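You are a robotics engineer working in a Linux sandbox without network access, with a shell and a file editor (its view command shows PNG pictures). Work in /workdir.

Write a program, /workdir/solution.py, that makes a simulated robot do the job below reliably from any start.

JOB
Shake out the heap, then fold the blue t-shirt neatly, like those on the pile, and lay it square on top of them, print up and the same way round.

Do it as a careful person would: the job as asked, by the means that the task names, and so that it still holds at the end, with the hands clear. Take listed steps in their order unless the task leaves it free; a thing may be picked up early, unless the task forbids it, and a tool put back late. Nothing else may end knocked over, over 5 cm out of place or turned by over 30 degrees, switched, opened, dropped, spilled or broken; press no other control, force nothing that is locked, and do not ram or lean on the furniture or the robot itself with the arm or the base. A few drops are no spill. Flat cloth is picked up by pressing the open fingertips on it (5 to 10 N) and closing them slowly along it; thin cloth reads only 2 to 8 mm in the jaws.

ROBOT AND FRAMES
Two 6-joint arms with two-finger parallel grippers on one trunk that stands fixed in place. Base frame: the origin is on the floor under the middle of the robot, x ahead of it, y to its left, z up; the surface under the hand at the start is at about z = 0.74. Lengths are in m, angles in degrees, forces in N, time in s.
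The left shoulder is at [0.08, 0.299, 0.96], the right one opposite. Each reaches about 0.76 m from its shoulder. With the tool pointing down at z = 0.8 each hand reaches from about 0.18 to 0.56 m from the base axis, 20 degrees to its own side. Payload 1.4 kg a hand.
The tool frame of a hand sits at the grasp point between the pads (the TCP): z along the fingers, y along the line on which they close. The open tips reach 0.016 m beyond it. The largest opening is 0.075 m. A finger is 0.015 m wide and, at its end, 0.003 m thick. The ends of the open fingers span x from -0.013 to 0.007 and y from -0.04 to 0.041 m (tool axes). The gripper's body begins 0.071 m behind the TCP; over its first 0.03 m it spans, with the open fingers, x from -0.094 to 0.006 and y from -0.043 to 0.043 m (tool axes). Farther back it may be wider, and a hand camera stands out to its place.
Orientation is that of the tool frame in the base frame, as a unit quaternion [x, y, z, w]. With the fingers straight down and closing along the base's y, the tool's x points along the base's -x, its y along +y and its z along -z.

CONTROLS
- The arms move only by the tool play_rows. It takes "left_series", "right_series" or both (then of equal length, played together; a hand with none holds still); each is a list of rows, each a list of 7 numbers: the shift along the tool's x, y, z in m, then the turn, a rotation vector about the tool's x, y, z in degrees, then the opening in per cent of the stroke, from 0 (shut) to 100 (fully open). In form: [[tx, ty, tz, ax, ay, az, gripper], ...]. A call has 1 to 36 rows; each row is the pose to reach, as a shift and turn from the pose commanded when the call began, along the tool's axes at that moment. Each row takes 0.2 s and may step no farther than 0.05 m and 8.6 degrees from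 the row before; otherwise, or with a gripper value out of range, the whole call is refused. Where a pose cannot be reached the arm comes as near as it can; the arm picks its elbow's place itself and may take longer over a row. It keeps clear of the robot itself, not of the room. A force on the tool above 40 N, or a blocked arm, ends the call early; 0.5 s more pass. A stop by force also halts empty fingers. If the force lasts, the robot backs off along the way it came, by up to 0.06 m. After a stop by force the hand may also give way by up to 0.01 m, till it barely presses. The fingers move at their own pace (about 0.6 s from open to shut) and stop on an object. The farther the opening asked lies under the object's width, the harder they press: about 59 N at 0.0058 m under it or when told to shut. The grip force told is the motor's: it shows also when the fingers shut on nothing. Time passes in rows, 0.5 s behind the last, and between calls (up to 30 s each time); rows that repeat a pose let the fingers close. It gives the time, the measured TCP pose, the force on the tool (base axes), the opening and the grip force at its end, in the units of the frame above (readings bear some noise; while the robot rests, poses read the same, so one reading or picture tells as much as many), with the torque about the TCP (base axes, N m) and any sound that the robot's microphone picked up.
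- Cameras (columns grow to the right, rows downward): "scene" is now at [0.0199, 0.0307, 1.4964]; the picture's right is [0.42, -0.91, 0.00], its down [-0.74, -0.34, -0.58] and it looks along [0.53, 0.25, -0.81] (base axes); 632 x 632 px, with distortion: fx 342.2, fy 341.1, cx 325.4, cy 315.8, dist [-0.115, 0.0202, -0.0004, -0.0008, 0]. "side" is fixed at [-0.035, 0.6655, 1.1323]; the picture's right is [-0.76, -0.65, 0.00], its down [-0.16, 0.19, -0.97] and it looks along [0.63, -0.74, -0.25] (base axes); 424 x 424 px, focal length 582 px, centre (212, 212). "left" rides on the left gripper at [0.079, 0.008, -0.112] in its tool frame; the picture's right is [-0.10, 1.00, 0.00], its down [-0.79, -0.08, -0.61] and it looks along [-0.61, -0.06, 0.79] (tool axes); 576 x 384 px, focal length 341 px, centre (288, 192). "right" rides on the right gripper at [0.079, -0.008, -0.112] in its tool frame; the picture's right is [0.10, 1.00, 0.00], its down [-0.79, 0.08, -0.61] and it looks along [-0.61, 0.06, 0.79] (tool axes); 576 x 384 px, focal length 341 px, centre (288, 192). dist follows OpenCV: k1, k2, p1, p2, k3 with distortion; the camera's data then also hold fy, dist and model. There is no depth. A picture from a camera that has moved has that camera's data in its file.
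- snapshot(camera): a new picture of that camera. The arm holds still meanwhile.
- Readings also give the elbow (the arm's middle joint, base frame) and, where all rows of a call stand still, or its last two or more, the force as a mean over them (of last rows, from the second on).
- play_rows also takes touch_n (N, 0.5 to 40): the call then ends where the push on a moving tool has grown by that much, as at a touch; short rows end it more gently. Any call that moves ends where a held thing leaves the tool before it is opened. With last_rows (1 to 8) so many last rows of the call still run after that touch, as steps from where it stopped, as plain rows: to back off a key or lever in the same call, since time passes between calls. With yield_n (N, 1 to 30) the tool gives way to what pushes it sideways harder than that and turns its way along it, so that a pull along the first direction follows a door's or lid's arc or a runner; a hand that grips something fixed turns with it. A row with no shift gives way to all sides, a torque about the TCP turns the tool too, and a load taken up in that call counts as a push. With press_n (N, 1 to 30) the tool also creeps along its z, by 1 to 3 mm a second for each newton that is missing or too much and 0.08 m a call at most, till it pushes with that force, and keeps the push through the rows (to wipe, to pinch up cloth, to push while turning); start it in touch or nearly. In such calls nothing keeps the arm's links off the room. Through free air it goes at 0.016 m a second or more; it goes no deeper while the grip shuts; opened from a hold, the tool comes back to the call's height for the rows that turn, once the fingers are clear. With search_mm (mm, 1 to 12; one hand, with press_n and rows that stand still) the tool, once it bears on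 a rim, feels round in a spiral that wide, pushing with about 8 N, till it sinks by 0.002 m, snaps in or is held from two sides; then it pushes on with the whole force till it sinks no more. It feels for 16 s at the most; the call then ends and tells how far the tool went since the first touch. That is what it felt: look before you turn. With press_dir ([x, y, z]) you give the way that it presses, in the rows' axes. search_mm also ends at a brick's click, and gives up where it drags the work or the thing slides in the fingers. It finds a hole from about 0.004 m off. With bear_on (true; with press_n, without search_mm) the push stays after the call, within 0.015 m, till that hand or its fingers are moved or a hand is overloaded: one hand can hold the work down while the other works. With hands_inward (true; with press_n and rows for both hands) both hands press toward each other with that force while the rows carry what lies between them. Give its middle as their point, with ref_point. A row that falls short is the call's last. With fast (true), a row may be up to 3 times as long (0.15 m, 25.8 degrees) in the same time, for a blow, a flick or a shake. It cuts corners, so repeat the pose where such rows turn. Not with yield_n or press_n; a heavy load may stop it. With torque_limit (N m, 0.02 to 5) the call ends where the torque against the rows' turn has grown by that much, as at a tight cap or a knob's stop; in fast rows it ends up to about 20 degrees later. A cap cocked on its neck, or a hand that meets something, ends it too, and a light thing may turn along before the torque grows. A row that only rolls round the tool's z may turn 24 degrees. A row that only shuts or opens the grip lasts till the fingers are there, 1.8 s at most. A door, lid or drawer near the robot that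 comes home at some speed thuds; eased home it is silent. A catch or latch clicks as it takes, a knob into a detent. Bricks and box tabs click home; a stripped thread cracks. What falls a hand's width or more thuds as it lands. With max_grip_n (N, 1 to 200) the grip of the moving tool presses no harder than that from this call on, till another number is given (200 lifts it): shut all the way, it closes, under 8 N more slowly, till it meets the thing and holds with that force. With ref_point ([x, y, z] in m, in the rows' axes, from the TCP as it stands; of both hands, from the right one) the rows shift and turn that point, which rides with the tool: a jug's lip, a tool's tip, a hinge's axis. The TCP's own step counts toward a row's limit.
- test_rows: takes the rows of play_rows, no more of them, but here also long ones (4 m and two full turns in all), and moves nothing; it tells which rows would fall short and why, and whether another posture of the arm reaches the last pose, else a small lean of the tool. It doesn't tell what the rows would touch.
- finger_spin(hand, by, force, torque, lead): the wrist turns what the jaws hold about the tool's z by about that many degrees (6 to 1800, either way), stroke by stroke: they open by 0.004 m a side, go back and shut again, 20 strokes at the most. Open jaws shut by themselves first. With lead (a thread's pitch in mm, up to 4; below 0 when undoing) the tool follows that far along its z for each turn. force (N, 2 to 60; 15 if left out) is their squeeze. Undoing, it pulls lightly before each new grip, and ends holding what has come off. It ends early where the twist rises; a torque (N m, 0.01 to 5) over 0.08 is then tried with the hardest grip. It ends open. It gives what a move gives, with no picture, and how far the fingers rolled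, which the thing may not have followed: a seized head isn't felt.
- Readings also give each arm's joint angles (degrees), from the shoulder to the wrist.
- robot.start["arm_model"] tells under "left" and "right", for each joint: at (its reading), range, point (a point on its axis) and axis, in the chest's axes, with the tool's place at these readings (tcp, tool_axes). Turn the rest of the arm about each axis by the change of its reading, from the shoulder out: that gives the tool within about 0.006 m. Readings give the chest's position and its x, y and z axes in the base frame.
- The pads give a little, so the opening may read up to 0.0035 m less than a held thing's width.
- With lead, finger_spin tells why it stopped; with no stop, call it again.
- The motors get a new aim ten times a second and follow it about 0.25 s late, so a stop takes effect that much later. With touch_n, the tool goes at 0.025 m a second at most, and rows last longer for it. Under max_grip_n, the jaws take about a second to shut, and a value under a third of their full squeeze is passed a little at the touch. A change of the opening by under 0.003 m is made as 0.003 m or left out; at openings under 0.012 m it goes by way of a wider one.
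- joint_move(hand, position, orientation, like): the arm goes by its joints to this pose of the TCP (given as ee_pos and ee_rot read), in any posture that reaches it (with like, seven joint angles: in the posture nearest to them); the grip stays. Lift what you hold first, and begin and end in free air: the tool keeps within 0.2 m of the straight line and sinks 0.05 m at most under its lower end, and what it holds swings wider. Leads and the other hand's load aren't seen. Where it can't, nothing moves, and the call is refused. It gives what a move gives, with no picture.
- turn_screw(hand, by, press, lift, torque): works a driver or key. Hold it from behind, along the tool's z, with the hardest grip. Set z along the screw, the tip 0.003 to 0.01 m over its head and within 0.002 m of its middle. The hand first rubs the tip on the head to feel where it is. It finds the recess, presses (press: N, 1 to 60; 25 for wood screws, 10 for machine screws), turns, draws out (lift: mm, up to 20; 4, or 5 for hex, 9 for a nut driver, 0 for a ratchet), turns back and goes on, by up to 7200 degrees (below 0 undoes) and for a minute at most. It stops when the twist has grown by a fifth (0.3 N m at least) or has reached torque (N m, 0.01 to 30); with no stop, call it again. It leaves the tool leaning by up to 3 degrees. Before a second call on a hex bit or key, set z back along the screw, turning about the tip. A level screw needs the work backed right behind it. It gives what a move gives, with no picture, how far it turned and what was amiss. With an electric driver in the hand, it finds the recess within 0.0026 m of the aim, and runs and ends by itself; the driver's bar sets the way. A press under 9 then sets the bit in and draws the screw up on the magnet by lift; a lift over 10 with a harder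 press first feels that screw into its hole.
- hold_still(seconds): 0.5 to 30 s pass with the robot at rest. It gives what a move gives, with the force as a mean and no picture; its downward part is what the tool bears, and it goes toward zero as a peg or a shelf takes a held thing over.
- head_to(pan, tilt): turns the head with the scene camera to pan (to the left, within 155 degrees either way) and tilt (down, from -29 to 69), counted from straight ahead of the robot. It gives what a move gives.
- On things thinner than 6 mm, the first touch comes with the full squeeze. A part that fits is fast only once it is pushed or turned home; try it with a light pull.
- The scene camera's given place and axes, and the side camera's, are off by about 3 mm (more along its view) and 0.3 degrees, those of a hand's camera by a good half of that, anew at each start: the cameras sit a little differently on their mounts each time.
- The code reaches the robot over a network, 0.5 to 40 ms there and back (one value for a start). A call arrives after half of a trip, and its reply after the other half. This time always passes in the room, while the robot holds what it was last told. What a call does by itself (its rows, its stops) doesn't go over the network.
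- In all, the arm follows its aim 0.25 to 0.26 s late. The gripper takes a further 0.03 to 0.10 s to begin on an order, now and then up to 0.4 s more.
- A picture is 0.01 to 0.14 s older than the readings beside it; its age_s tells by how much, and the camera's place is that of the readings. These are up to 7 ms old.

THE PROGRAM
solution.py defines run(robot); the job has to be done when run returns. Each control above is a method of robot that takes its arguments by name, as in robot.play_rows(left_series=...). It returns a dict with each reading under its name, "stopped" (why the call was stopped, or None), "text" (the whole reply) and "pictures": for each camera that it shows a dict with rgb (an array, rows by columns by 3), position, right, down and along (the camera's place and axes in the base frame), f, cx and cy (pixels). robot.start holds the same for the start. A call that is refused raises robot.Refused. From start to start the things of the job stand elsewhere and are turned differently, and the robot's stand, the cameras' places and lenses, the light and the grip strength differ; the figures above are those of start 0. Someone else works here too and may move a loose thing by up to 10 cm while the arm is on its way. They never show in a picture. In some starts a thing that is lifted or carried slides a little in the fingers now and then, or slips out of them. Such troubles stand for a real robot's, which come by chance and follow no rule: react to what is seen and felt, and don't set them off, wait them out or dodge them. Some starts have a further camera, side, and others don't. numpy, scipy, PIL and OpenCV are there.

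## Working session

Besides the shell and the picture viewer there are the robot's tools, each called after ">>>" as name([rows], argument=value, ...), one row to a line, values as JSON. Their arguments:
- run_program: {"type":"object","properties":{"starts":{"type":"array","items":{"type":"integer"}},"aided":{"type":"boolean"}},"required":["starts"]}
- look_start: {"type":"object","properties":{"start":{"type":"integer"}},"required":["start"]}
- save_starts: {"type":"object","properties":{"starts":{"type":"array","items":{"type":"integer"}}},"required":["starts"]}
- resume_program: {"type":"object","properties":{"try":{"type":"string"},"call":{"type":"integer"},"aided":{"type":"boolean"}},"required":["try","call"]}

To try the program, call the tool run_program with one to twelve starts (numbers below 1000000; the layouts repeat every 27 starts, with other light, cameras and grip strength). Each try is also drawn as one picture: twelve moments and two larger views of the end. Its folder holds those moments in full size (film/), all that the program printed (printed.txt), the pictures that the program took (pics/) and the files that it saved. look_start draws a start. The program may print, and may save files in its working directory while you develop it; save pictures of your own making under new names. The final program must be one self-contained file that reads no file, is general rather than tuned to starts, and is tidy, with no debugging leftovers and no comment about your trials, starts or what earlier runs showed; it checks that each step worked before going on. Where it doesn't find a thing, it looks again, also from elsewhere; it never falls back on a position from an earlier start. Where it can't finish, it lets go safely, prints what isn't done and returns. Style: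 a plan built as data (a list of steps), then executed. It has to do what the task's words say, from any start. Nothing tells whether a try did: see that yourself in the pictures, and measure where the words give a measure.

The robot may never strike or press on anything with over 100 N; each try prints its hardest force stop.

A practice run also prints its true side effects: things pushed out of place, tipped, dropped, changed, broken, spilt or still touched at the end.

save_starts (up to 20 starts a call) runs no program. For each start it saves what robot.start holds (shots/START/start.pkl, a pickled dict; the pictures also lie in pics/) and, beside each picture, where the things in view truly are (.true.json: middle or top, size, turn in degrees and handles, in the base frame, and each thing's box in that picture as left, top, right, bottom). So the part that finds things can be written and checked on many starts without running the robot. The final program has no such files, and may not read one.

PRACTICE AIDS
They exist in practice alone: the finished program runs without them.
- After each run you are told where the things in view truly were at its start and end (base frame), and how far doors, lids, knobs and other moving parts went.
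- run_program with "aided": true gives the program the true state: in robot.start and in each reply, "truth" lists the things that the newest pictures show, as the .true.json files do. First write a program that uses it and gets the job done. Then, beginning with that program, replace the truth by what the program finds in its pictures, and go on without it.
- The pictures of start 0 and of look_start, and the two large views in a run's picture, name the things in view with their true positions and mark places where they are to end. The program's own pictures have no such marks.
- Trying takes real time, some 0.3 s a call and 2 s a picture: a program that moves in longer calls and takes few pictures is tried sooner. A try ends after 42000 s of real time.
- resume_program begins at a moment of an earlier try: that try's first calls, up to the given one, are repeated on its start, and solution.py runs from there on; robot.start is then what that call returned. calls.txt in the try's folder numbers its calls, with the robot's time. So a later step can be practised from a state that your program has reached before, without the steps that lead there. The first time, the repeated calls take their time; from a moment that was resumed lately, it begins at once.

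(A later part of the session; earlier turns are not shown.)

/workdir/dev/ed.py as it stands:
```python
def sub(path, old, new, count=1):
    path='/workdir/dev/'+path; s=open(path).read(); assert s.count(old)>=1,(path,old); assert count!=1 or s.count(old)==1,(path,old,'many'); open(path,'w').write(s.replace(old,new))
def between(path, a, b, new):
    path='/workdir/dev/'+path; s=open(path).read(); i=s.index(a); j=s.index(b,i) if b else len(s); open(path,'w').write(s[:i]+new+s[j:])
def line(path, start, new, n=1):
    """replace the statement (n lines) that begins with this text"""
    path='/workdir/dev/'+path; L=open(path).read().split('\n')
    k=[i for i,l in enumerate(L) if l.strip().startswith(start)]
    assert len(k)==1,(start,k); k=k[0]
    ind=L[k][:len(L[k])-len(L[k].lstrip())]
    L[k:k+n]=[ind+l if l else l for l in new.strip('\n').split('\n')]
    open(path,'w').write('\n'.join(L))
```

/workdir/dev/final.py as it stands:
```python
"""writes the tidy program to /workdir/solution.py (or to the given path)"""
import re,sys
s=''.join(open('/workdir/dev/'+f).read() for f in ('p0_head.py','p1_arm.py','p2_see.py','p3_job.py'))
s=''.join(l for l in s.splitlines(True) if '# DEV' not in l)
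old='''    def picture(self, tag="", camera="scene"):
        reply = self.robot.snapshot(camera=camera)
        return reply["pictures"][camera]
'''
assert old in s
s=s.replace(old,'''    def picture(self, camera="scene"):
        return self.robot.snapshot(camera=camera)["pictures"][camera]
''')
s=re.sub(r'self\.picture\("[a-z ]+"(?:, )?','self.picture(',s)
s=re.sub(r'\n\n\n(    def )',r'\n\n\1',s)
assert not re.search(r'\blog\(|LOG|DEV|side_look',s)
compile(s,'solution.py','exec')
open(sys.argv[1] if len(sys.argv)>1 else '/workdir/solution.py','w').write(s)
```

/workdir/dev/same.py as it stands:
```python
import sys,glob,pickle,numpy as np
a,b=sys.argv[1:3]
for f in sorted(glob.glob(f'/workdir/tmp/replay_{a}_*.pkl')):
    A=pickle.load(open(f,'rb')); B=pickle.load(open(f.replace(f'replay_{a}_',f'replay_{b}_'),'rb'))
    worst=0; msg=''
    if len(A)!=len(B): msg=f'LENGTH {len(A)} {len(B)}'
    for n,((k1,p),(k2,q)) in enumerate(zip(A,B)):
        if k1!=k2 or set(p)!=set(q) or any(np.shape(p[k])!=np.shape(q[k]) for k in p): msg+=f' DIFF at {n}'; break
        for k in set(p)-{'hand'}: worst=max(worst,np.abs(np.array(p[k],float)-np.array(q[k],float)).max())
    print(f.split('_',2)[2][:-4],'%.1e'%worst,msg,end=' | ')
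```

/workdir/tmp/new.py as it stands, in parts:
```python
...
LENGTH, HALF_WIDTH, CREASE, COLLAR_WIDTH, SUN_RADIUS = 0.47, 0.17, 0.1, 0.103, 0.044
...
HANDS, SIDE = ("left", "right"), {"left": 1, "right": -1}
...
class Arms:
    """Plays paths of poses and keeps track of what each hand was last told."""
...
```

```bash
cd /workdir && python3 dev/final.py && python3 - <<'EOF'
import ast,re,collections
src=open('/workdir/solution.py').read(); T=ast.parse(src)
words=collections.Counter(re.findall(r'[A-Za-z_]\w*',src))
names=set()
for n in ast.walk(T):
    if isinstance(n,(ast.FunctionDef,ast.ClassDef)): names.add(n.name)
for n in T.body:
    if isinstance(n,ast.Assign):
        names|={x.id for t in n.targets for x in ast.walk(t) if isinstance(x,ast.Name)}
print('once:',[n for n in names if words[n]<2])
for f in ast.walk(T):
    if isinstance(f,ast.FunctionDef):
        st={x.id for x in ast.walk(f) if isinstance(x,ast.Name) and isinstance(x.ctx,ast.Store)}|{a.arg for a in f.args.args}
        ld={x.id for x in ast.walk(f) if isinstance(x,ast.Name) and isinstance(x.ctx,ast.Load)}
        if st-ld-{'_','self'}: print(f.name,st-ld)
at=collections.defaultdict(set)
for n in ast.walk(T):
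    if isinstance(n,ast.Attribute): at[n.attr].add(type(n.ctx).__name__)
print([a for a,v in at.items() if v=={'Store'}])
EOF
sed -n 668,1010p solution.py
```

```text
once: ['run']
[]
NEAR_PART = Template([(0.027, 0.12), COLLAR, BACK_NECK, (0.0, -0.057), (0.036, -0.14)],
                     [(0.24, -HALF_WIDTH), (LENGTH, -HALF_WIDTH), (LENGTH, 0.08)])
ONE_SIDE = Template([(LENGTH, -0.08), (LENGTH, 0.08)], [(0.45, CREASE), (0.04, CREASE)],
                    [COLLAR, BACK_NECK, (0.0, -0.057)])


# ---------------------------------------------------------------- the job

PARK = {"left": np.array([0.17, 0.55, 0.965, 60, 5, 0]), "right": np.array([0.17, -0.55, 0.965, -60, 5, 0])}
STRIP_WIDTH, SHOULDER_REACH, PACKET_HEADING, DRAG_HEADING = 0.21, 0.615, -6, 150
# Rows of the swing that lays the shirt out: place along the shirt, height, and share of the hands' turn.
FLING = [(0.34, 0.54, 0), (0.22, 0.53, 0), (0.1, 0.53, 0), (0.1, 0.515, 0), (0.1, 0.43, 0.03), (0.165, 0.33, 0.16),
         (0.24, 0.26, 0.3), (0.3, 0.2, 0.44), (0.35, 0.145, 0.58), (0.39, 0.095, 0.72), (0.42, 0.055, 0.85),
         (0.44, 0.028, 0.95), (0.452, 0.012, 1)]
# Waypoints for turning the shirt over by a held line: way still to go, height, and bank of the hands.
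TURN_OVER = [(0.44, 0.43, 15), (0.36, 0.35, 15), (0.15, 0.165, 15), (0.06, 0.08, 15), (0.0, 0.012, 15)]
TURN_FOLDED = [(0.4, 0.385, 15), (0.3, 0.29, 15), (0.15, 0.165, 15), (0.06, 0.08, 15), (0.0, 0.012, 15)]
# Waypoints for folding the strip in half: share of the way, and height.
HALVING = [(0.1, 0.1), (0.3, 0.16), (0.5, 0.17), (0.7, 0.135), (0.9, 0.07), (1, 0.022)]
SCOOP_BANK, SCOOP_SKEW = 66, 40
# Rows that shut a scooping hand while its lower finger stays on the table: height and opening.
SCOOP_CLOSING = [(0.008, 50), (0.007, 40), (0.006, 30), (0.004, 20), (0.002, 10), (-0.002, 0), (-0.002, 0)]
# How far the shirt may be drawn toward the robot before its near side is folded in.
DRAWS = np.arange(0.04, 0.125, 0.01)


def at_height(pose, z):
    return np.array([*pose[:2], z, *pose[3:]])


def arm_swing(hand, point):
    return Rotation.from_euler("z", heading(point[:2] - SHOULDER[hand][:2]), degrees=True)


def along_crease(points, angle, height, bank):
    """Poses of hands that face each other and hold a ridge that runs along a heading."""
    heights = TABLE + np.broadcast_to(height, 2)
    return {hand: np.array([*points[hand], heights[k], angle + 180 * k, 5, bank * SIDE[hand]])
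            for k, hand in enumerate(HANDS)}


def lying(hand, point, z, angle, bank=SCOOP_BANK):
    """A pose with the fingers pointing along a heading, one above the other."""
    return np.array([*point, z, angle + 90 * SIDE[hand], 0, -bank * SIDE[hand]])


def within_reach(hand, point, reach):
    away = point - SHOULDER[hand][:2]
    return point - max(0, np.linalg.norm(away) - reach) * unit(heading(away))


def roomiest(table, side, angles, on_table, in_reach, nearest=0.24):
    """The placing that best keeps some points on the free table top and others within a hand's reach."""
    x, y, angle = (a.ravel() for a in np.meshgrid(np.arange(0.22, 0.6, 0.008), np.arange(-0.24, 0.56, 0.008), angles))
    cos, sin = np.cos(np.radians(angle)), np.sin(np.radians(angle))

    def placed(point):
        down, out = point[0], side * point[1]
        return np.stack([x + down * cos - out * sin, y + down * sin + out * cos], axis=-1)

    margins = [table.free.depth(placed(point)) for point in on_table]
    for hand, point, reach in in_reach:
        margins += [reach - np.linalg.norm(placed(point) - SHOULDER[hand][:2], axis=1), placed(point)[:, 0] - nearest]
    best = int(np.argmin(np.exp(-np.array(margins).clip(-0.3) / 0.012).sum(axis=0)))
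    return Placing((x[best], y[best]), angle[best], side)


class Job:
    def __init__(self, robot):
        self.robot, self.arms = robot, Arms(robot)
        self.table = self.spreading = self.flat = self.face_down = self.strip = None
        self.view = self.shirt = self.hem_toward = self.bare_pile = self.sun_due = None
        self.shaken, self.lines, self.layings, self.draws, self.halvings, self.scoops = False, 0, 0, 0, 0, 0
        self.let_go_at, self.errors_seen = [], {hand: [np.zeros(6)] for hand in HANDS}

    # ------------------------------------------------------------ looking

    def picture(self, camera="scene"):
        return self.robot.snapshot(camera=camera)["pictures"][camera]

    def park(self):
        arms = self.arms
        hands = [hand for hand in HANDS if distance(arms.pose[hand][:3], PARK[hand][:3]) > 0.02]
        if hands:
            arms.play({hand: [(arms.shifted(hand, up=max(0, 0.88 - arms.pose[hand][2])), None), (PARK[hand], 50)]
                       for hand in hands}, speed=0.55)
        for hand in sorted(arms.unsure):
            arms.anchor(hand)

    def lay_out(self, table):
        """Chooses where to spread the shirt and where to fold it."""
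        self.table, self.arms.pile = table, table.pile
        self.spreading = roomiest(
            table, -1, np.arange(70, 135, 3.0),
            [(0, -0.02), (0.54, -0.02), (-0.02, 0.2), (0.57, 0.2), (0.06, 0.39), (0.47, 0.39), (0.6, 0.14)],
            [("right", (0, 0), PINCH_REACH), ("left", (0.54, 0), PINCH_REACH), ("left", (0.14, 0.33), PINCH_REACH),
             ("left", (0.42, 0.33), PINCH_REACH), ("right", (0.1, 0.27), PINCH_REACH), ("right", (0, 0.4), 0.78)])
        self.flat = roomiest(
            table, 1, np.arange(-110, -55, 2.0),
            [(0.04, -0.152), (0.14, -0.18), (LENGTH + 0.015, -HALF_WIDTH), (LENGTH + 0.015, 0),
             HEM, CUFF_TOP, CUFF_LOW],
            [("left", (0.44, 0.14), 0.685), ("right", (0.04, -0.12), 0.72),
             ("right", (0.46, -0.12), 0.5), ("right", (0.48, 0.19), 0.73)])
        self.strip = roomiest(
            table, 1, np.arange(-100, -40, 2.0),
            [(0, -0.11), *((LENGTH - 0.01, out) for out in (0.17, 0.08, 0, -0.1)), (0.13, -0.16)],
            [("right", (0.035, -0.08), 0.66), ("right", (0.45, 0.16), 0.69),
             ("left", (0.36, 0.075), 0.61), ("left", (0.14, -0.195), 0.6)])
        cuffs = [self.strip.at((0.13, out - 0.272)) for out in DRAWS]
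        cramped = sum(cuff[0] < 0.23 or table.top_depth(cuff) < 0.015 for cuff in cuffs[:-1])
        hem_room = table.free.depth(self.strip.at((LENGTH + 0.015, DRAWS[cramped] + CREASE)))
        self.face_down = self.strip.moved(np.clip(hem_room, -0.035, 0), DRAWS[cramped])

    def look(self):
        """Takes the hands out of the way and looks for the shirt, and whether the pile is where it was."""
        self.let_go()
        if not self.table:
            return
        self.view, self.shirt = self.picture(), None
        pile = self.table.find_pile(self.view) if self.sun_due is None else None
        if pile and distance(pile[0], self.table.pile[0]) > 0.015:
            with contextlib.suppress(Trouble):
                self.lay_out(Table(self.view))
        elif pile:
            self.table.pile = pile
        shirt = self.table.shirt(self.view, TABLE)
        if shirt and shirt.area > 0.068:
            self.shirt = self.table.shirt(self.view, TABLE + 0.0007 / shirt.area)
        elif shirt and (shirt.area > 0.03 or not self.grown_pile()):
            self.shirt = self.table.shirt(self.view, TABLE + THICKNESS, THICKNESS) or shirt

    # ------------------------------------------------------------ holding cloth

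    def spot(self, hand, target):
        """The place nearest to a target where a hand can pinch the shirt."""
        shirt, points = self.shirt, self.shirt.points
        inside = np.clip(shirt.depth(target) - CELL, 0.006, 0.016) if shirt.depth(target) > 0.008 else 0.016
        at_edge = (shirt.field[shirt.mask] <= inside) | (self.table.top_depth(points) <= 0.016)
        reach = np.linalg.norm(points - SHOULDER[hand][:2], axis=1)
        out_of_reach = (reach > PINCH_REACH + 0.01) | (points[:, 0] < 0.21)
        return points[np.argmin(np.linalg.norm(points - target, axis=1) + out_of_reach + 3 * at_edge)]

    def grips(self, points, leans=None, errors=None, level=TABLE, turn=0):
        """Poses in which the hands can pinch at these points, or None."""
        wishes = {}
        for hand, point in points.items():
            away = point - SHOULDER[hand][:2]
            reach, outward = np.linalg.norm(away), heading(away)
            press = np.interp(reach, (0.16, 0.3, 0.42, 0.72), (0.005, 0.012, 0.012, 0.03))
            slide = 0.004 + 0.2 * max(0.0, reach - 0.42) ** 2  # pressed fingertips slide outward
            wishes[hand] = facing(hand, point - slide * unit(outward), level - press)
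            if leans:
                wishes[hand][3:5] = leans[hand]
            x, y, z = errors[hand] if errors else self.expected_error(hand, point)[:3]
            twist = math.copysign(turn, wishes[hand][3] - outward + SIDE[hand])
            wishes[hand][:4] -= [x, y, max(0.6 * z, -0.005), twist]
        poses, gap = self.arms.resolved(wishes)
        in_reach = all(distance(poses[hand][:2], wishes[hand][:2]) < 0.02 for hand in poses)
        return poses if in_reach and gap > 0.015 and min(map(self.table.top_depth, points.values())) > 0.012 else None

    def sight(self, poses, z=0.79):
        """Holds the hands over these poses; returns how far their cameras show them to be from their readings."""
        if poses is None:
            raise Trouble("the cloth is out of reach")
        self.arms.play({hand: [(at_height(pose, z + up), 50) for up in (0.06, 0.02, 0)] + [(None, None)]
                        for hand, pose in poses.items()}, speed=0.5)
        return {hand: self.sighted_error(hand, self.shirt.marks) for hand in poses}

    def expected_error(self, hand, point):
        """Shift and turn by which a hand's reading is likely to be off over a point, from the errors seen so far."""
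        return arm_swing(hand, point).apply(np.median(self.errors_seen[hand], axis=0).reshape(2, 3)).ravel()

    def sighted_error(self, hand, marks):
        tip = self.arms.position(hand)
        error = reading_error(self.picture(hand), tip, marks, self.expected_error(hand, tip))
        self.errors_seen[hand].append(arm_swing(hand, tip).inv().apply(error.reshape(2, 3)).ravel())
        return error[:3]

    def pinch(self, points, leans=None, errors=None, level=TABLE, two_layers=()):
        """Presses the open fingertips on the cloth and closes them along it.

        A hand that catches too little tries farther in.
        """
        arms, middle = self.arms, self.shirt.points.mean(axis=0)
        for attempt in range(3):
            poses = self.grips(points, leans, errors, level, turn=attempt * (12 if leans else 35))
            if poses is None:
                raise Trouble("the cloth is out of reach")
            if any(arms.pose[hand][2] > level + 0.06 for hand in poses):
                arms.play({hand: [(at_height(pose, level + up), 50) for up in (0.11, 0.07)]
                           for hand, pose in poses.items()}, speed=0.5)
            elif attempt:
                arms.play({hand: [(at_height(arms.pose[hand], level + 0.04), 50)] for hand in poses})
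            heights, opening = level + np.array([0.05, 0.03, 0.01, -0.003, -0.1]), 50 + 15 * attempt
            arms.play({hand: [(at_height(pose, z), opening) for z in heights.clip(pose[2] - 0.005 * attempt)]
                       + [(None, None), (None, 0)] for hand, pose in poses.items()})
            points = {hand: point + 0.014 * unit(heading(middle - point)) for hand, point in points.items()
                      if not arms.holds(hand) or hand in two_layers and arms.width(hand) < TWO_LAYERS}
            if not points:
                return
        raise Trouble("the fingers catch no cloth")

    def pinch_exactly(self, points, leans=None, two_layers=()):
        errors = self.sight(self.grips(points, leans))
        self.pinch(points, leans, errors, two_layers=two_layers)
        return errors

    def scoop(self, edges, inward, skew, bite, thickness):
        """Slides each hand's lower finger under a point of an edge, pointing askew to its way, and grips all layers.

        A hand that catches too little goes farther in.
        Returns for each hand the height at which it feels the table, and how far in it went.
        """
        def under(hand, way, height):
            point = edges[hand] + way * unit(inward[hand]) - errors[hand][:2]
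            return lying(hand, point, level[hand] + height, inward[hand] + skew * SIDE[hand])

        def play(rows, speed=0.225):
            arms.play({hand: [(under(hand, way, height), opening) for way, height, opening in rows]
                       for hand in hands}, speed)

        arms, errors = self.arms, {hand: self.expected_error(hand, edges[hand])[:3] for hand in edges}
        hands, level, bites = list(edges), {hand: TABLE - errors[hand][2] for hand in edges}, {}
        play([(-0.016, 0.12, 60)], speed=0.5)
        play([(-0.016, height, 60) for height in (0.065, 0.048, 0.036, 0.028, 0.022, 0.018)])
        self.touch_down(hands)
        level = {hand: arms.position(hand)[2] - 0.023 for hand in edges}
        way_in = [(share * bite, 0.008, 60) for share in (-0.1, 0.15, 0.4, 0.65, 0.9, 0.9)]
        try:
            for depth in (bite, bite + 0.012, bite + 0.024):
                play(way_in + [(depth, height, opening) for height, opening in SCOOP_CLOSING])
                bites.update(dict.fromkeys(hands, depth))
                hands = [hand for hand in hands if arms.width(hand) < thickness]
                if not hands:
                    return level, bites
                way_in = [(depth, height, opening) for height, opening in SCOOP_CLOSING[-3::-1]]
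                way_in += [(depth + more, 0.008, 60) for more in (0.004, 0.01, 0.01)]
            raise Trouble("the fingers do not catch all layers")
        except Trouble:
            for hand in edges:
                self.slip_out(hand, inward[hand] + 180, 0.004)
            raise

    def touch_down(self, hands):
        """Lowers each hand step by step till it sinks no more."""
        arms = self.arms
        for _ in range(5):
            heights = {hand: arms.position(hand)[2] for hand in hands}
            arms.play({hand: [(arms.shifted(hand, up=-0.007), None)] for hand in hands})
            hands = [hand for hand in hands if arms.position(hand)[2] < heights[hand] - 0.003]
            if not hands:
                return

    def lift_off(self, hand, rise):
        """Raises a hand step by step till it is read that much higher."""
        arms = self.arms
        goal = arms.position(hand)[2] + rise
        for _ in range(6):
            z = max(goal, arms.pose[hand][2] + goal - arms.position(hand)[2] + 0.002)
            arms.play({hand: [(at_height(arms.pose[hand], z), None)]})
            if arms.position(hand)[2] > goal - 0.003:
                return

    def slip_out(self, hand, angle, rise):
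        """Raises the fingers that scooped an edge, opens them and draws them out along a heading."""
        self.lift_off(hand, rise)
        way = (0, 0), (0, 0), (0.005, 0.002), (0.025, 0.005), (0.055, 0.012), (0.07, 0.055)
        self.arms.play({hand: [(self.arms.shifted(hand, out * unit(angle), up), 30) for out, up in way]})

    def drop_edge(self, angle):
        """Opens the right hand that is stretched out over the pile and takes it up and away along a heading."""
        def away(out, up):
            point = within_reach("right", self.arms.pose["right"][:2] + out * unit(angle), 0.775)
            return facing("right", point, PILE_TOP + up, 80), None

        self.arms.play({"right": [(None, 70), (None, 70), away(0.04, 0.11), away(0.06, 0.17)]}, speed=0.15)

    def check_hold(self, hands):
        for hand in hands:
            if not self.arms.holds(hand):
                raise Trouble(f"the {hand} hand has lost the cloth")

    def release(self, hands, press=0.0):
        """Opens the fingers, smoothing the pinched cloth out if they press on it, and draws them off it."""
        arms = self.arms
        self.let_go_at = [arms.position(hand)[:2] for hand in hands]
        arms.play({hand: [(arms.shifted(hand, up=-press), None), (None, 50), (arms.shifted(hand, back=0.025), None),
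                          (arms.shifted(hand, up=0.025, back=0.045), None)] for hand in hands})

    def brush_off(self, angle, way):
        """Opens the fingers at the end of a fold and goes on along a heading, so that the edge falls that way."""
        arms = self.arms
        arms.play({hand: [(None, 40)] + [(arms.shifted(hand, ahead * unit(angle), up), None) for ahead, up in way]
                   for hand in HANDS})

    def comb(self, frame, length, error):
        """Passes the open left hand just above the cloth, up to a frame's origin, so that a raised edge falls flat."""
        def over(along, height):
            return np.array([*frame.at((along, 0)), TABLE + height, frame.angle, 30, 0]) - [*error, 0, 0, 0]

        arms = self.arms
        arms.play({"right": [(arms.shifted("right", up=0.07), None), (PARK["right"], 50)]}, speed=0.55)
        way_in = over(-length / 2, 0.09), over(-length, 0.08), over(-length, 0.034)
        arms.play({"left": [(pose, 90) for pose in way_in]})
        height = 0.027 + arms.pose["left"][2] - arms.position("left")[2]
        sweep = over(0.01 - length, height), over(0, height), over(0.004, height + 0.06)
        arms.play({"left": [(pose, None) for pose in sweep]}, speed=0.15)

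    def stroke(self, frame, level):
        """Settles the right half of the folded shirt: the shut right hand passes outward over it, high and then low."""
        def over(along, out, height):
            point = within_reach("right", frame.at((along, out)), 0.755)
            return lying("right", point, level + height, heading(point - SHOULDER["right"][:2]), 62), 0

        arms = self.arms
        for height, along in itertools.product((0.042, 0.031), (0.075, 0.0)):
            arms.play({"right": [over(along, 0.01, 0.11)]}, speed=0.5)
            arms.play({"right": [over(along, 0.01, 0.06), over(along, 0.01, height - 0.006)]}, speed=0.15)
            height += arms.pose["right"][2] - arms.position("right")[2]
            sweep = [over(along, -out, height) for out in (0.03, 0.06, 0.09, 0.12)]
            arms.play({"right": sweep + [over(along, -0.13, 0.11)]}, speed=0.1)

    def shake(self, hands):
        arms = self.arms
        arms.play({hand: [(arms.shifted(hand, up=-0.09), None), (arms.pose[hand], None)] * 2 + [(None, None)]
                   for hand in hands}, speed=0.65)
        self.check_hold(hands)

    def carry(self, stages, speed):
        self.arms.play({hand: [(stage[hand], None) for stage in stages] for hand in stages[0]}, speed=speed)

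    def catch_up(self):
        """Moves the hands on by what they trail their commands along the table."""
        arms = self.arms
        lag = {hand: (arms.pose[hand][:2] - arms.position(hand)[:2]).clip(-0.02, 0.02) for hand in HANDS}
        self.carry([{hand: arms.shifted(hand, lag[hand]) for hand in HANDS}], speed=0.1)

    def lay_line(self):
        """Lifts the shirt with the left hand, shakes it and lays it down at full length, from left to right."""
        def over(along, z, tilt):
            return {"left": facing("left", self.spreading.at((along, 0.14)), z, tilt)}

        lift = max(0.0, 0.87 - self.arms.pose["left"][2])
```

```bash
cd /workdir && python3 - <<'EOF'
exec(open('/workdir/dev/ed.py').read())
between('p3_job.py','class Job:','    # ------------------------------------------------------------ looking','''class Job:
    """The steps of the plan, their checks, and what is known between them."""

    def __init__(self, robot):
        self.robot, self.arms = robot, Arms(robot)
        self.table = self.view = self.shirt = None  # as last seen
        self.spreading = self.flat = self.face_down = self.strip = None  # where the shirt is to lie at each stage
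        self.hem_toward, self.let_go_at = None, []  # how it was last laid down
        self.bare_pile = self.sun_due = None  # set once it is on its way to the pile
        self.shaken = False
        self.lines = self.layings = self.draws = self.halvings = self.scoops = 0
        self.errors_seen = {hand: [np.zeros(6)] for hand in HANDS}

''')
EOF
python3 dev/final.py && cp solution.py tmp/new.py && python3 dev/replay.py tmp/new.py runs/058_start271 runs/058_start290 && python3 dev/same.py ref new | grep -c "DIFF\|LENGTH"; awk 'length>120' solution.py; sed -n '/^PLAN/,$p' solution.py; cp solution.py keep/solution_059.py
```

```text
runs/058_start271 139 calls returned left 3 5s The shirt lies folded on the pile.
runs/058_start290 388 calls returned left 3 13s The shirt lies folded on the pile.
0
PLAN, at the end of this file, lists the steps. After each step the hands move clear and the head camera checks its
result; the work then goes on from the last step whose result is in view, so that what went amiss is done again.
"""

import contextlib
import itertools
import math

import cv2
import numpy as np
from scipy import ndimage
from scipy.optimize import least_squares
from scipy.spatial.distance import cdist
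from scipy.spatial.transform import Rotation

TABLE, PILE_TOP, THICKNESS = 0.74, 0.793, 0.024
FOLDED, BOARD = np.array([0.244, 0.215]), np.array([0.30, 0.25])
LENGTH, HALF_WIDTH, CREASE, COLLAR_WIDTH, SUN_RADIUS = 0.47, 0.17, 0.1, 0.103, 0.044
ONE_LAYER, TWO_LAYERS, ALL_LAYERS = 0.0007, 0.0024, 0.0058  # the least that the jaws read on them
HANDS, SIDE = ("left", "right"), {"left": 1, "right": -1}


class Trouble(Exception):
    """A step did not work out."""


def heading(vector):
    return math.degrees(math.atan2(vector[1], vector[0]))


def unit(angle):
    return np.array([math.cos(math.radians(angle)), math.sin(math.radians(angle))])


def wrap(angle):
    return (angle + 180) % 360 - 180


def distance(a, b):
    return float(np.linalg.norm(np.asarray(a) - b))


def to_base(origin, angle, points):
    """Points given along and to the left of a heading, in the base frame."""
    return origin + np.asarray(points) @ np.array([unit(angle), unit(angle + 90)])


def to_local(origin, angle, points):
    return (np.asarray(points) - origin) @ np.array([unit(angle), unit(angle + 90)]).T


# ---------------------------------------------------------------- arm geometry
# A pose is (x, y, z, yaw, tilt, bank): the fingertips are at x, y, z and pinch a ridge that runs along the heading yaw.
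# The fingers lean from straight down by tilt toward that heading, and by bank about the ridge to its left.

SHOULDER = {"left": np.array([0.06, 0.3, 0.96]), "right": np.array([0.06, -0.3, 0.96])}
UPPER_ARM, FOREARM, FOREARM_BEND = 0.264, math.hypot(0.245, 0.06), math.atan2(0.06, 0.245)
JOINT_LOW, JOINT_HIGH = np.array([-140, -60, 6, -82, 10, -110]), np.array([140, 110, 164, 82, 170, 110])
PLATE_LOW, PLATE_HIGH = np.array([-0.3, -0.42, 0.765]), np.array([0.157, 0.42, 0.842])
PINCH_REACH, FINGERTIP, ARM_GAP, NO_PILE = 0.675, 0.016, 0.035, (np.array([9.0, 0.0]), 0)
# An arm is taken as balls round six points along its forearm and these five on its hand, the last at the camera.
HAND_POINTS = np.array([[0, 0, -0.016], [-0.02, 0, -0.061], [-0.042, 0, -0.106], [-0.044, 0, -0.146],
                        [0.079, 0, -0.128]])
RADII_AT_PLATE = np.array([0.04] * 4 + [0.069] * 2 + [0.033, 0.059, 0.059, 0.068, 0.058])
RADII_AT_ARM = np.array([0.075, 0.051, 0.051, 0.051, 0.03, 0.064, 0.025, 0.028, 0.039, 0.044, 0.008])
RADII_AT_PILE = np.array([0.04] * 6 + [-1, 0.018, 0.062, 0.06, 0.034])
RISES_AT_PILE = np.array([0.018] * 6 + [0, 0.018, 0, 0, 0.018])


def tool_axes(poses):
    return Rotation.from_euler("ZXY", poses[..., [3, 5, 4]] * [1, 1, -1] + [0, 0, 180], degrees=True).as_matrix()


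def tool_frame(pose):
    """Place and axes of the tool frame at a pose."""
    axes = tool_axes(pose)
    return pose[:3] - FINGERTIP * axes[:, 2], axes


def pose_of(tip, turn):
    yaw, bank, pitch = turn.as_euler("ZXY", degrees=True)
    return np.array([*tip, yaw, wrap(180 - pitch), bank])


def blend(a, b, share):
    """The pose that lies this share of the shortest way from one pose to another."""
    first, last = (Rotation.from_matrix(tool_axes(pose)) for pose in (a, b))
    return pose_of((a + share * (b - a))[:3], Rotation.from_rotvec(share * (last * first.inv()).as_rotvec()) * first)


def turn_between(a, b):
    """The most that the tool turns while its angles change evenly from one pose to another."""
    yaw, tilt, bank = (b - a)[3:6]
    coupling = max(0, *(-2 * yaw * tilt * math.sin(math.radians(pose[5])) for pose in (a, b)))
    return math.sqrt(yaw**2 + tilt**2 + bank**2 + coupling)


def solve_arm(hand, poses):
    """Joint angles, spare reach, and points along the forearm and hand."""
    axes = tool_axes(poses)
    x, y, z = np.moveaxis(axes, -1, 0)
    wrist = poses[:, :3] - 0.1823 * z - 0.044 * x - SHOULDER[hand]
    swing = np.arctan2(wrist[:, 1], wrist[:, 0])
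    out, up = np.stack([np.cos(swing), np.sin(swing), 0 * swing], axis=-1), np.array([0.0, 0.0, 1.0])
    aside = np.arcsin(np.clip(z[:, 1] * out[:, 0] - z[:, 0] * out[:, 1], -1, 1))
    pitch = np.arctan2(-z[:, 2], (z * out).sum(axis=1))
    r, h = (wrist * out).sum(axis=1) - 0.02 - 0.074 * np.cos(pitch), wrist[:, 2] + 0.074 * np.sin(pitch)
    d = np.clip(np.hypot(r, h), 0.02, UPPER_ARM + FOREARM - 1e-6)
    upper = np.arctan2(h, r) + np.arccos((UPPER_ARM**2 + d * d - FOREARM**2) / (2 * UPPER_ARM * d))
    fore = upper - np.arccos((d * d - UPPER_ARM**2 - FOREARM**2) / (2 * UPPER_ARM * FOREARM)) - FOREARM_BEND
    level = -out * np.sin(pitch)[:, None] - up * np.cos(pitch)[:, None]
    roll = np.arctan2(-(y * level).sum(axis=1), (x * level).sum(axis=1))
    joints = np.stack([swing, np.pi / 2 - upper, upper - fore, pitch + fore, np.pi / 2 + aside, roll], axis=-1)
    elbow = out * (0.02 + UPPER_ARM * np.cos(upper))[:, None] + up * UPPER_ARM * np.sin(upper)[:, None]
    forearm_end = out * (r + 0.02)[:, None] + up * h[:, None]
    arm = np.stack([elbow + t * (forearm_end - elbow) for t in (0, 0.25, 0.5, 0.75, 1)] + [wrist], axis=1)
    on_hand = poses[:, None, :3] + np.einsum("kj,nij->nki", HAND_POINTS, axes)
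    points = np.concatenate([SHOULDER[hand] + arm, on_hand], axis=1)
    return np.degrees(joints), UPPER_ARM + FOREARM - np.hypot(r, h), points


def arm_gaps(left_poses, right_poses):
    """The gap between the arms for each left pose (rows) with each right pose (columns)."""
    left, right = solve_arm("left", left_poses)[2], solve_arm("right", right_poses)[2]
    gaps = cdist(left.reshape(-1, 3), right.reshape(-1, 3)).reshape(*left.shape[:2], *right.shape[:2])
    return (gaps - RADII_AT_ARM[:, None, None] - RADII_AT_ARM).min(axis=(1, 3))


# Changes to try on a pose that is not allowed, the smallest first.
TURNS = np.array(sorted(itertools.product([0], [0], [0], range(-120, 121, 6), range(-120, 121, 3), [0]),
                        key=np.linalg.norm), float)
BANKED_TURNS = np.array(sorted(itertools.product([0], [0], [0, 0.015, 0.03], *[range(-60, 61, 6)] * 3),
                               key=lambda turn: math.hypot(1200 * turn[2], *turn[3:])))


def facing(hand, point, z, tilt=8.0, yaw=None):
    """A pose over a point with the hand facing away from its shoulder, or turned from there toward yaw."""
    away = heading(np.asarray(point[:2]) - SHOULDER[hand][:2])
    return np.array([point[0], point[1], z, away + (0 if yaw is None else np.clip(yaw - away, -95, 95)), tilt, 0])


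# ---------------------------------------------------------------- moving

class Arms:
    """Plays paths of poses and keeps track of what each hand was last told."""

    def __init__(self, robot):
        self.robot, self.reading = robot, robot.start
        self.pose, self.frame, self.unsure, self.pile = {}, {}, set(), NO_PILE
        self.opening = {hand: 100.0 if self.width(hand) > 0.01 else 0.0 for hand in HANDS}
        for hand in HANDS:
            self.adopt_reading(hand)

    def position(self, hand):
        turn = Rotation.from_quat(self.reading[hand + "_ee_rot"])
        return self.reading[hand + "_ee_pos"] + turn.apply([0, 0, FINGERTIP])

    def width(self, hand):
        return self.reading[hand + "_gripper_width"]

    def holds(self, hand):
        return self.opening[hand] < 10 and self.width(hand) > ONE_LAYER

    def adopt_reading(self, hand):
        turn = Rotation.from_quat(self.reading[hand + "_ee_rot"])
        self.pose[hand] = pose_of(self.position(hand), turn)
        self.frame[hand] = (np.array(self.reading[hand + "_ee_pos"]), turn.as_matrix())
        self.unsure.add(hand)

    def anchor(self, hand):
        """Tells a hand its pose outright, so that later shifts start from a known place."""
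        place, axes = self.frame[hand]
        orientation = Rotation.from_matrix(axes).as_quat()
        self.reading = self.robot.joint_move(hand=hand, position=place.tolist(), orientation=orientation.tolist())
        self.unsure.discard(hand)

    def allowed(self, hand, poses):
        """Which poses are in reach and keep the hand off table, pile, base plate and its own shoulder."""
        joints, spare, points = solve_arm(hand, poses)
        to_plate = np.linalg.norm(points - np.clip(points, PLATE_LOW, PLATE_HIGH), axis=-1) - RADII_AT_PLATE
        beside_pile = np.linalg.norm((np.abs(to_local(*self.pile, points[..., :2])) - FOLDED / 2).clip(0), axis=-1)
        ground = np.where(beside_pile[:, 6:7] < 0.015, PILE_TOP + 0.012, TABLE)
        heights = points[..., 2] + (ground - poses[:, 2:3]).clip(0)
        to_pile = np.hypot(beside_pile, (heights - PILE_TOP - RISES_AT_PILE).clip(0)) - RADII_AT_PILE
        to_shoulder = np.linalg.norm(points[:, 4:] - SHOULDER[hand], axis=-1)
        return ((spare > 0.006) & np.all((joints > JOINT_LOW) & (joints < JOINT_HIGH), axis=1)
                & (np.abs(poses[:, 4] - 55) < 71) & (np.abs(poses[:, 5]) < 85) & (heights[:, -1] > TABLE + 0.038)
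                & (to_plate.min(axis=1) > 0.008) & (to_pile.min(axis=1) > 0) & (to_shoulder.min(axis=1) > 0.12))

    def near_poses(self, hand, pose, count):
        """Some allowed poses at this place, or else at the nearest place that has any; the least turned first."""
        pose, turns = np.array(pose, float), BANKED_TURNS if pose[5] else TURNS
        for _ in range(40):
            options = np.empty((0, 6))
            for some in np.split(turns, [200, 1000]):
                options = np.vstack([options, (pose + some)[self.allowed(hand, pose + some)]])
                if len(options) >= count:
                    break
            if len(options):
                return options[:count]
            away = pose[:2] - SHOULDER[hand][:2]
            too_far = np.linalg.norm(away) > 0.5 and pose[0] > 0.24
            pose[:2] += 0.006 * (-away / np.linalg.norm(away) if too_far else unit(0))
        raise Trouble(f"the {hand} hand cannot reach its place")

    def resolved(self, wishes):
        """Allowed poses near the wished ones that keep the arms apart, and the gap between the arms."""
        poses = {hand: np.array(wishes.get(hand, self.pose[hand]), float)[None] for hand in HANDS}
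        if all(self.allowed(hand, poses[hand])[0] for hand in wishes) and arm_gaps(*poses.values()) > ARM_GAP:
            return {hand: poses[hand][0] for hand in wishes}, ARM_GAP
        for count, stride in ((6, 1), (60, 1), (300, 5)):
            left, right = (self.near_poses(hand, poses[hand][0], count)[::stride] if hand in wishes else poses[hand]
                           for hand in HANDS)
            gaps = arm_gaps(left, right)
            if gaps.max() > ARM_GAP:
                break
        turned = [np.linalg.norm((some - poses[hand])[:, 3:], axis=1) for hand, some in zip(HANDS, (left, right))]
        cost = np.hypot(turned[0][:, None], turned[1]) + 3000 * np.maximum(ARM_GAP - gaps, 0)
        i, j = np.unravel_index(np.argmin(cost), cost.shape)
        return {hand: pose for hand, pose in zip(HANDS, (left[i], right[j])) if hand in wishes}, gaps[i, j]

    def rows_through(self, paths, step, turn):
        """Pose and opening of each hand, row by row, along waypoints (pose, opening); None keeps what was."""
        def needed(a, b):
            steps = max(distance(a[hand][:3], b[hand][:3]) for hand in a) / step
            turns = max(turn_between(a[hand], b[hand]) for hand in a) / turn
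            return max(1, math.ceil(max(steps, turns) - 0.03))

        def settled(row):
            poses = self.resolved({hand: state[:6] for hand, state in row.items()})[0]
            return {hand: np.append(poses[hand], row[hand][6]) for hand in row}

        def between(a, b, count):
            return [{hand: a[hand] + (b[hand] - a[hand]) * k / count for hand in a} for k in range(1, count + 1)]

        def after(state, pose, opening):
            return np.append(state[:6] if pose is None else pose, state[6] if opening is None else opening)

        rows = [{hand: np.append(self.pose[hand], self.opening[hand]) for hand in paths}]
        for waypoint in zip(*paths.values()):
            goal = {hand: after(rows[-1][hand], *change) for hand, change in zip(paths, waypoint)}
            if all(pose is None for pose, _ in waypoint):
                rows.append(goal)
                continue
            goal = settled(goal)
            for row in [settled(row) for row in between(rows[-1], goal, needed(rows[-1], goal))[:-1]] + [goal]:
                rows += between(rows[-1], row, needed(rows[-1], row))
        return rows[1:]

    def play(self, paths, speed=0.225):
        """Moves the named hands together through their waypoints."""
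        fast, shortfalls = speed > 0.24, 0
        limits = speed * 0.2, min(24.0, 34 * speed) if fast else 8.0
        rows = self.rows_through(paths, *limits)
        while rows:
            played = self.play_rows(rows[:36], fast)
            rows = rows[played:]
            if self.reading["stopped"]:
                raise Trouble(self.reading["stopped"])
            if "out of reach" in self.reading["text"]:
                shortfalls += 1
                if shortfalls > 4:
                    raise Trouble("an arm keeps falling short of its path")
                rest = {hand: [(row[hand][:6], row[hand][6]) for row in rows] for hand in paths}
                rows = self.rows_through(rest, *limits)

    def play_rows(self, rows, fast):
        """Plays rows in one call and returns how many of them were played."""
        series = {}
        for hand in rows[0]:
            origin, axes = self.frame[hand]
            series[hand + "_series"] = [
                [*((tool_frame(row[hand])[0] - origin) @ axes).tolist(),
                 *Rotation.from_matrix(axes.T @ tool_axes(row[hand])).as_rotvec(degrees=True).tolist(),
                 float(np.clip(row[hand][6], 0, 100))] for row in rows]
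        self.reading = self.robot.play_rows(**series, fast=fast)
        cut_short = self.reading["stopped"] or "out of reach" in self.reading["text"]
        last = len(rows) - 1
        if cut_short:
            last = int(np.argmin([sum(distance(row[hand][:3], self.position(hand)) for hand in row) for row in rows]))
        for hand, state in rows[last].items():
            self.pose[hand], self.opening[hand], self.frame[hand] = state[:6].copy(), state[6], tool_frame(state)
        if cut_short:
            for hand in rows[0]:
                self.adopt_reading(hand)
        return last + 1

    def shifted(self, hand, by=(0, 0), up=0.0, back=0.0):
        """The hand's pose, moved along the table, raised and drawn back along the fingers."""
< truncated lines 293-1285 >
...s=0)))
        self.pinch({"left": self.spot("left", near_edge)})
        self.lay_line()
        self.shaken = True

    def spread(self, _):
        """Lays the shirt out by its cuffs, or else by two ends that lie far apart."""
        ends = self.cuff_grips()
        if not ends:
            self.pinch({"left": self.loose_end()})
            self.lay_line()
            self.look()
            if not self.shirt:
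                raise Trouble("the shirt is not in sight")
            ends = {hand: self.spot(hand, self.shirt.tip_toward(self.spreading.angle + turn))
                    for hand, turn in zip(HANDS, (0, 180))}
        if distance(*ends.values()) > 0.3:
            self.lay_across(ends)

    def turn_on_back(self, body):
        self.layings += 1
        self.turn_over(*body.at([(0.065, -0.185), (LENGTH, -0.15)]), self.flat.moved(0, 0.2), TURN_OVER)

    def fold_far_side(self, crease):
        """Lifts the shirt along a crease, so that the side beyond it falls behind, and lays it on its face."""
        self.turn_over(*crease, self.face_down.moved(0, CREASE), TURN_FOLDED, two_layers=["right"])
        self.hem_toward, self.layings, self.draws, self.scoops = None, 0, 0, 0

    def fold_near_side(self, body):
        """Takes the near cuff and hem corner, draws the shirt closer by them and turns that side over onto the back."""
        def stage(frame, own, height, bank):
            points = {hand: frame.at(own[k]) - errors[hand][:2] for k, hand in enumerate(HANDS)}
            return along_crease(points, frame.angle, height, bank)

        def on_arc(angle):
            cos, sin = unit(angle)
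            heights = 0.016 + np.array([1 if cos > 0 else sin, sin]) * (0.006 + 0.3 * (last - flat)[:, 1])
            return stage(body, (first + last) / 2 + cos * (first - last) / 2, heights, 12 * cos - 22)

        arms, shirt = self.arms, self.shirt
        points = {"left": self.spot("left", shirt.tip_toward(body.angle - 100)),
                  "right": self.spot("right", shirt.tip_near(body.at((LENGTH + 0.01, -HALF_WIDTH - 0.01))))}
        own = np.array([body.own(points[hand]) for hand in HANDS])
        own[1, 0] = max(own[1, 0], LENGTH - 0.018)
        errors = self.pinch_exactly(points, {"left": (body.angle, 5), "right": (body.angle + 180, 5)})
        goal = self.strip.moved(self.strip.own(body.origin)[0] / 2, max(0, 0.225 - self.strip.at(own[0])[0]))
        self.carry([{hand: at_height(arms.pose[hand], TABLE + 0.014) for hand in HANDS},
                    stage(goal, own, 0.018, -10), stage(goal, own, (0.1, 0.018), -10),
                    stage(goal, own + [[0, 0.02], [0, 0]], (0.09, 0.018), -10)], speed=0.15)
        far_edge = [body.own(shirt.inside_edges(body, along, 0.002)["left"])[1] for along in (0.1, 0.41)]
        body = self.follow(shirt.template(body, (-1, -0.04)), goal.moved(0, -0.015))
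        first = np.array([body.own((arms.position(hand) + errors[hand])[:2]) for hand in HANDS])
        flat = np.array([[first[0, 0], own[0, 1]], first[1]])
        last = flat * [1, -1] + np.outer(np.subtract(far_edge, STRIP_WIDTH), [0, 2]) + [[0.012, -0.002], [0.0, 0.004]]
        last[1, 1] = max(last[1, 1], first[1, 1] + 0.08)  # a narrower flap springs back
        self.carry([on_arc(angle) for angle in range(30, 181, 30)], speed=0.15)
        self.catch_up()
        self.check_hold(HANDS)
        self.brush_off(body.angle + 90, [(0.015, 0.012), (0.04, 0.02), (0.05, 0.06)])

    def draw_closer(self, found):
        """Swings the strip's upper end toward the robot, so that the right hand reaches its near shoulder."""
        def swung(point, turn):
            return to_base(pivot, turn, point - pivot)

        strip, length = found
        self.draws += 1
        pivot, shoulder = strip.at((length - 0.08, 0)), self.shoulders(strip)["right"]
        point = self.shirt.inside_edges(strip, 0.075, 0.01)["right"]
        turn = next((turn for turn in range(3, 20) if swung(point, turn)[0] < 0.26
                     or distance(swung(shoulder, turn), SHOULDER["right"][:2]) < SHOULDER_REACH), 20)
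        self.pinch_exactly({"left": point}, {"left": (strip.angle + 90, 5)})
        first = self.arms.pose["left"]
        last = first + [*(swung(point, turn + 2) - point), 0, turn, 0, 0]
        self.carry([{"left": at_height(pose, TABLE + 0.012)} for pose in (first, last, last)], speed=0.1)
        self.release(["left"], press=0.015)

    def fold_in_half(self, found):
        """Takes the shoulders, draws the strip taut by them and lays them on the corners of the hem."""
        def on_arc(hand, share, height):
            return at_height(first[hand] + share * (last[hand] - first[hand]), TABLE + height - last_errors[hand][2])

        arms, shirt, (strip, length) = self.arms, self.shirt, found
        self.halvings += 1
        angle, shoulders, draw = strip.angle, self.shoulders(strip), 0.05 * unit(strip.angle + 180)
        leans = {"left": (angle + 65, 25), "right": (angle + 100, 15)}
        last_errors = self.sight(self.grips(shirt.inside_edges(strip, length - 0.115, 0.03), leans))
        errors = self.pinch_exactly(shoulders, {"left": (angle + 65, 3), "right": (angle + 122, 20)})
        first = {hand: arms.pose[hand] + [*draw, 0, 0, 0, 0] for hand in HANDS}
        self.carry([{hand: at_height(poses[hand], TABLE + 0.022 - errors[hand][2]) for hand in HANDS}
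                    for poses in (arms.pose, first)], speed=0.15)
        drawn = self.follow(shirt.template(strip, (0.185, -1)), strip.moved(-0.05, 0))
        hem = drawn.moved(length - 0.002, strip.own(sum(shirt.inside_edges(strip, length - 0.05, 0).values()) / 2)[1])
        held = {hand: (arms.position(hand) + errors[hand])[:2] for hand in HANDS}
        middle = (hem.own(sum(held.values()) / 2) + strip.own(sum(shoulders.values()) / 2))[1] / 2 - 0.01
        span = max(distance(*held.values()), distance(*shoulders.values())) + 0.008
        last = {}
        for hand, bank in zip(HANDS, (0, 30)):
            landing = hem.at((0.004 * SIDE[hand] - strip.own(shoulders[hand])[0], middle + SIDE[hand] * span / 2))
            last[hand] = np.array([*landing - last_errors[hand][:2], 0, *leans[hand], bank])
        self.carry([{hand: on_arc(hand, share, height) for hand in HANDS} for share, height in HALVING], speed=0.2)
        self.catch_up()
        self.check_hold(HANDS)
        self.brush_off(hem.angle, [(0.015, 0.008), (0.055, 0.014), (0.06, 0.06)])
        self.comb(hem.moved(0.015, 0), 0.11, last_errors["left"])

    def turn_packet(self, found):
        """Draws the folded shirt round by a corner till the collar points away and there is room beside it."""
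        arms, (packet, size) = self.arms, found
        corner, inward = packet.at((-size[0] / 2, size[1] / 2 - 0.04)), packet.angle + 15
        self.scoop({"left": corner}, {"left": inward}, 0, 0.028, ONE_LAYER)
        start, pivot, turn = arms.pose["left"][:2], packet.at((-0.02, -0.115)), PACKET_HEADING - packet.angle
        poses = [lying("left", to_base(pivot, share * turn, start - pivot), TABLE + 0.02,
                       inward + share * turn, SCOOP_BANK - 46 * share) for share in np.linspace(0, 1, 5)]
        way = self.way_to_room(Placing(to_base(pivot, turn, packet.origin - pivot), PACKET_HEADING))
        poses.append(poses[-1] + [*way * unit(PACKET_HEADING + DRAG_HEADING), 0, 0, 0, 0])
        self.carry([{"left": pose} for pose in poses], speed=0.15)
        self.slip_out("left", PACKET_HEADING + 180, 0.004)

    def lay_on_pile(self, found):
        """Lifts the folded shirt by its sides, next to the collar, and draws it onto the pile."""
        def inward(frame, skew=SCOOP_SKEW):
            return {hand: frame.angle + (skew - 90) * SIDE[hand] for hand in HANDS}

        def stage(frame, height, laid, bank=SCOOP_BANK, lifted=1.0):
            """Poses that have the fold so high over a frame's origin, with a share of the shirt laid down."""
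            poses = {}
            for hand, (length, out) in held.items():
                point = frame.at((laid * length - (1 - laid) * 0.037, out))
                z = felt[hand] + height + 0.018 + (length - 0.003) * (1 - laid**1.4)
                poses[hand] = lying(hand, point, z, inward(frame)[hand], bank)
                if hand not in flat:  # stretched out, this hand points away from its shoulder and curls its edge inward
                    curl = max(0.0, frame.angle - heading(point - SHOULDER[hand][:2])) * laid
                    point = within_reach(hand, to_base(point, frame.angle, (-0.014 * laid, 0.04 * laid)), 0.757)
                    turn = [0, 0, 0, 12 + curl / 2, 0, -1 - curl]
                    stretched = facing(hand, point, z + 0.03 * laid, 80 - 20 * laid) + turn
                    poses[hand] = blend(poses[hand], stretched, lifted)
            return poses

        arms, (packet, size), rise = self.arms, found, PILE_TOP - TABLE
        start, goal = packet.moved(-size[0] / 2, 0), Placing(*self.table.pile).moved(0.004 - size[0] / 2, 0)
        flat = HANDS if distance(goal.at((0.175, -0.09)), SHOULDER["right"][:2]) < 0.68 else HANDS[:1]
        again, self.scoops = min(self.scoops, 3), self.scoops + 1
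        sun = start.own(self.shirt.sun)  # the farther it lies from the fold, the shorter is the lower half
        edges = self.shirt.inside_edges(start, min(0.175, 0.212 - 0.7 * sun[0]) - 0.01 * (again % 2), 0)
        felt, bites = self.scoop(edges, inward(start, 0), SCOOP_SKEW, 0.042, ALL_LAYERS - 0.0005 * again)
        apart = {hand: (0.8 * bites[hand] - 0.012) * unit(start.angle + 90 * SIDE[hand]) for hand in HANDS}
        taut = {hand: at_height(arms.shifted(hand, apart[hand]), felt[hand] + 0.016) for hand in HANDS}
        self.carry([taut, taut], speed=0.2)
        start = start.moved(*start.own(sun_near(self.picture(), self.shirt.sun, TABLE + THICKNESS)) - sun)
        held = {hand: start.own(arms.position(hand)[:2]) for hand in HANDS}
        aim = goal.moved(-0.003, 0.01, -2.5) if "right" in flat else goal.moved(0.001, 0.003, 3)
        hanging = start.moved(0.09, 0)
        self.carry([stage(start, 0, laid, lifted=1 - laid) for laid in (1, 0.7, 0.4)]
                   + [stage(hanging, rise + 0.03, 0)], speed=0.2)
        self.bare_pile, self.sun_due = self.table.stack(self.view), goal.at(sun)
        self.carry([stage(hanging.toward(aim, share), rise + 0.03, 0) for share in (0.33, 0.67, 0.9, 1, 1)], speed=0.2)
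        for tolerance in (0.011, 0.015, math.inf):
            self.check_hold(HANDS)
            self.carry([stage(aim, rise + 0.012 * laid, laid, SCOOP_BANK + 8 * laid)
                        for laid in np.linspace(0, 1, 7)], speed=0.18)
            self.catch_up()
            self.carry([{hand: arms.shifted(hand, up=-0.025) for hand in flat}], speed=0.1)
            self.touch_down(flat)
            off = goal.own(sun_near(self.picture(), self.sun_due, PILE_TOP + THICKNESS)) - sun
            if np.abs(off).max() < tolerance:
                break
            self.carry([{hand: arms.shifted(hand, up=0.04) for hand in HANDS}]
                       + [stage(aim, rise + 0.025, laid) for laid in (0.7, 0.4, 0.1)], speed=0.2)
            aim = aim.moved(*-0.8 * off.clip(-0.03, 0.03))
            self.carry([stage(aim, rise + 0.03, 0)] * 3, speed=0.2)
        if "right" not in flat:
            self.drop_edge(goal.angle - 70)
        for hand in reversed(flat):
            self.slip_out(hand, goal.angle + 90 * SIDE[hand], 0.012)
        if "right" not in flat:
            self.park()
            self.stroke(Placing(*self.table.pile), felt["right"] + rise)

    def let_go(self):
        """Lowers whatever is held onto the table, opens the hands and takes them clear."""
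        arms = self.arms
        for _ in range(4):
            try:
                empty = [hand for hand in HANDS if arms.opening[hand] < 10 and not arms.holds(hand)]
                if empty:
                    arms.play({hand: [(None, 50)] for hand in empty})
                holding = [hand for hand in HANDS if arms.holds(hand)]
                if self.spreading and any(arms.pose[hand][2] > 0.82 for hand in holding):
                    places = {"left": self.spreading.at((0.4, 0.1)), "right": self.spreading.at((0.12, 0.1))}
                    self.carry([{hand: facing(hand, places[hand], TABLE + 0.04) for hand in holding}], speed=0.3)
                if holding:
                    self.release(holding)
                    self.hem_toward = None
                return self.park()
            except (Trouble, self.robot.Refused):
                continue


# Each step: its name, its action, the check that shows it done, and how often it may be tried in a row.
PLAN = [
    ("find the pile and the shirt", Job.survey, Job.sees_things, 3),
    ("bring the shirt in front of the robot", Job.fetch, Job.lies_beside_pile, 5),
    ("shake out the heap", Job.shake_out, Job.is_shaken, 5),
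    ("spread the shirt", Job.spread, Job.shows_hem, 40),
    ("swing it out flat", Job.lay_by_hem, Job.lies_flat, 5),
    ("turn it on its back", Job.turn_on_back, Job.lies_on_back, 3),
    ("fold its far side in", Job.fold_far_side, Job.has_one_side_in, 3),
    ("fold its near side in", Job.fold_near_side, Job.is_strip, 3),
    ("draw it closer", Job.draw_closer, Job.strip_is_near, 4),
    ("fold it in half", Job.fold_in_half, Job.is_packet, 3),
    ("turn it round", Job.turn_packet, Job.packet_points_away, 4),
    ("lay it on the pile", Job.lay_on_pile, Job.lies_on_pile, 5),
]
ON_TABLE, FRESH_START, MOST_ACTIONS = range(1, len(PLAN) - 1), 3, 90


def next_step(job, tried):
    """The step that follows the last one whose result is in view, and what that one's check has found."""
    def check(step):
        try:
            return (step not in ON_TABLE or job.shirt and job.sun_due is None) and PLAN[step][2](job)
        except Trouble:
            return None

    step, found = next(((step + 1, found) for step in range(tried, -1, -1) if (found := check(step))), (0, None))
    if step == tried + 1 and step in ON_TABLE and (ahead := check(step)):
        return step + 1, ahead
    return step, found


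def run(robot):
    job, step, found, tries = Job(robot), 0, None, 0
    for _ in range(MOST_ACTIONS):
        name, action, _, most_tries = PLAN[step]
        print(f"{job.arms.reading['time']:.0f} s: {name}")
        try:
            action(job, found)
        except (Trouble, robot.Refused) as trouble:
            print(f"Could not {name}: {trouble}.")
        job.look()
        tried, (step, found) = step, next_step(job, step)
        if step == len(PLAN):
            print("The shirt lies folded on the pile.")
            return
        tries = tries + 1 if step == tried else 0
        if tries == most_tries:
            if step <= FRESH_START:
                break
            step, found, tries = FRESH_START, None, 0
    print(f"Not done: {', '.join(name for name, *_ in PLAN[step:])}.")
```

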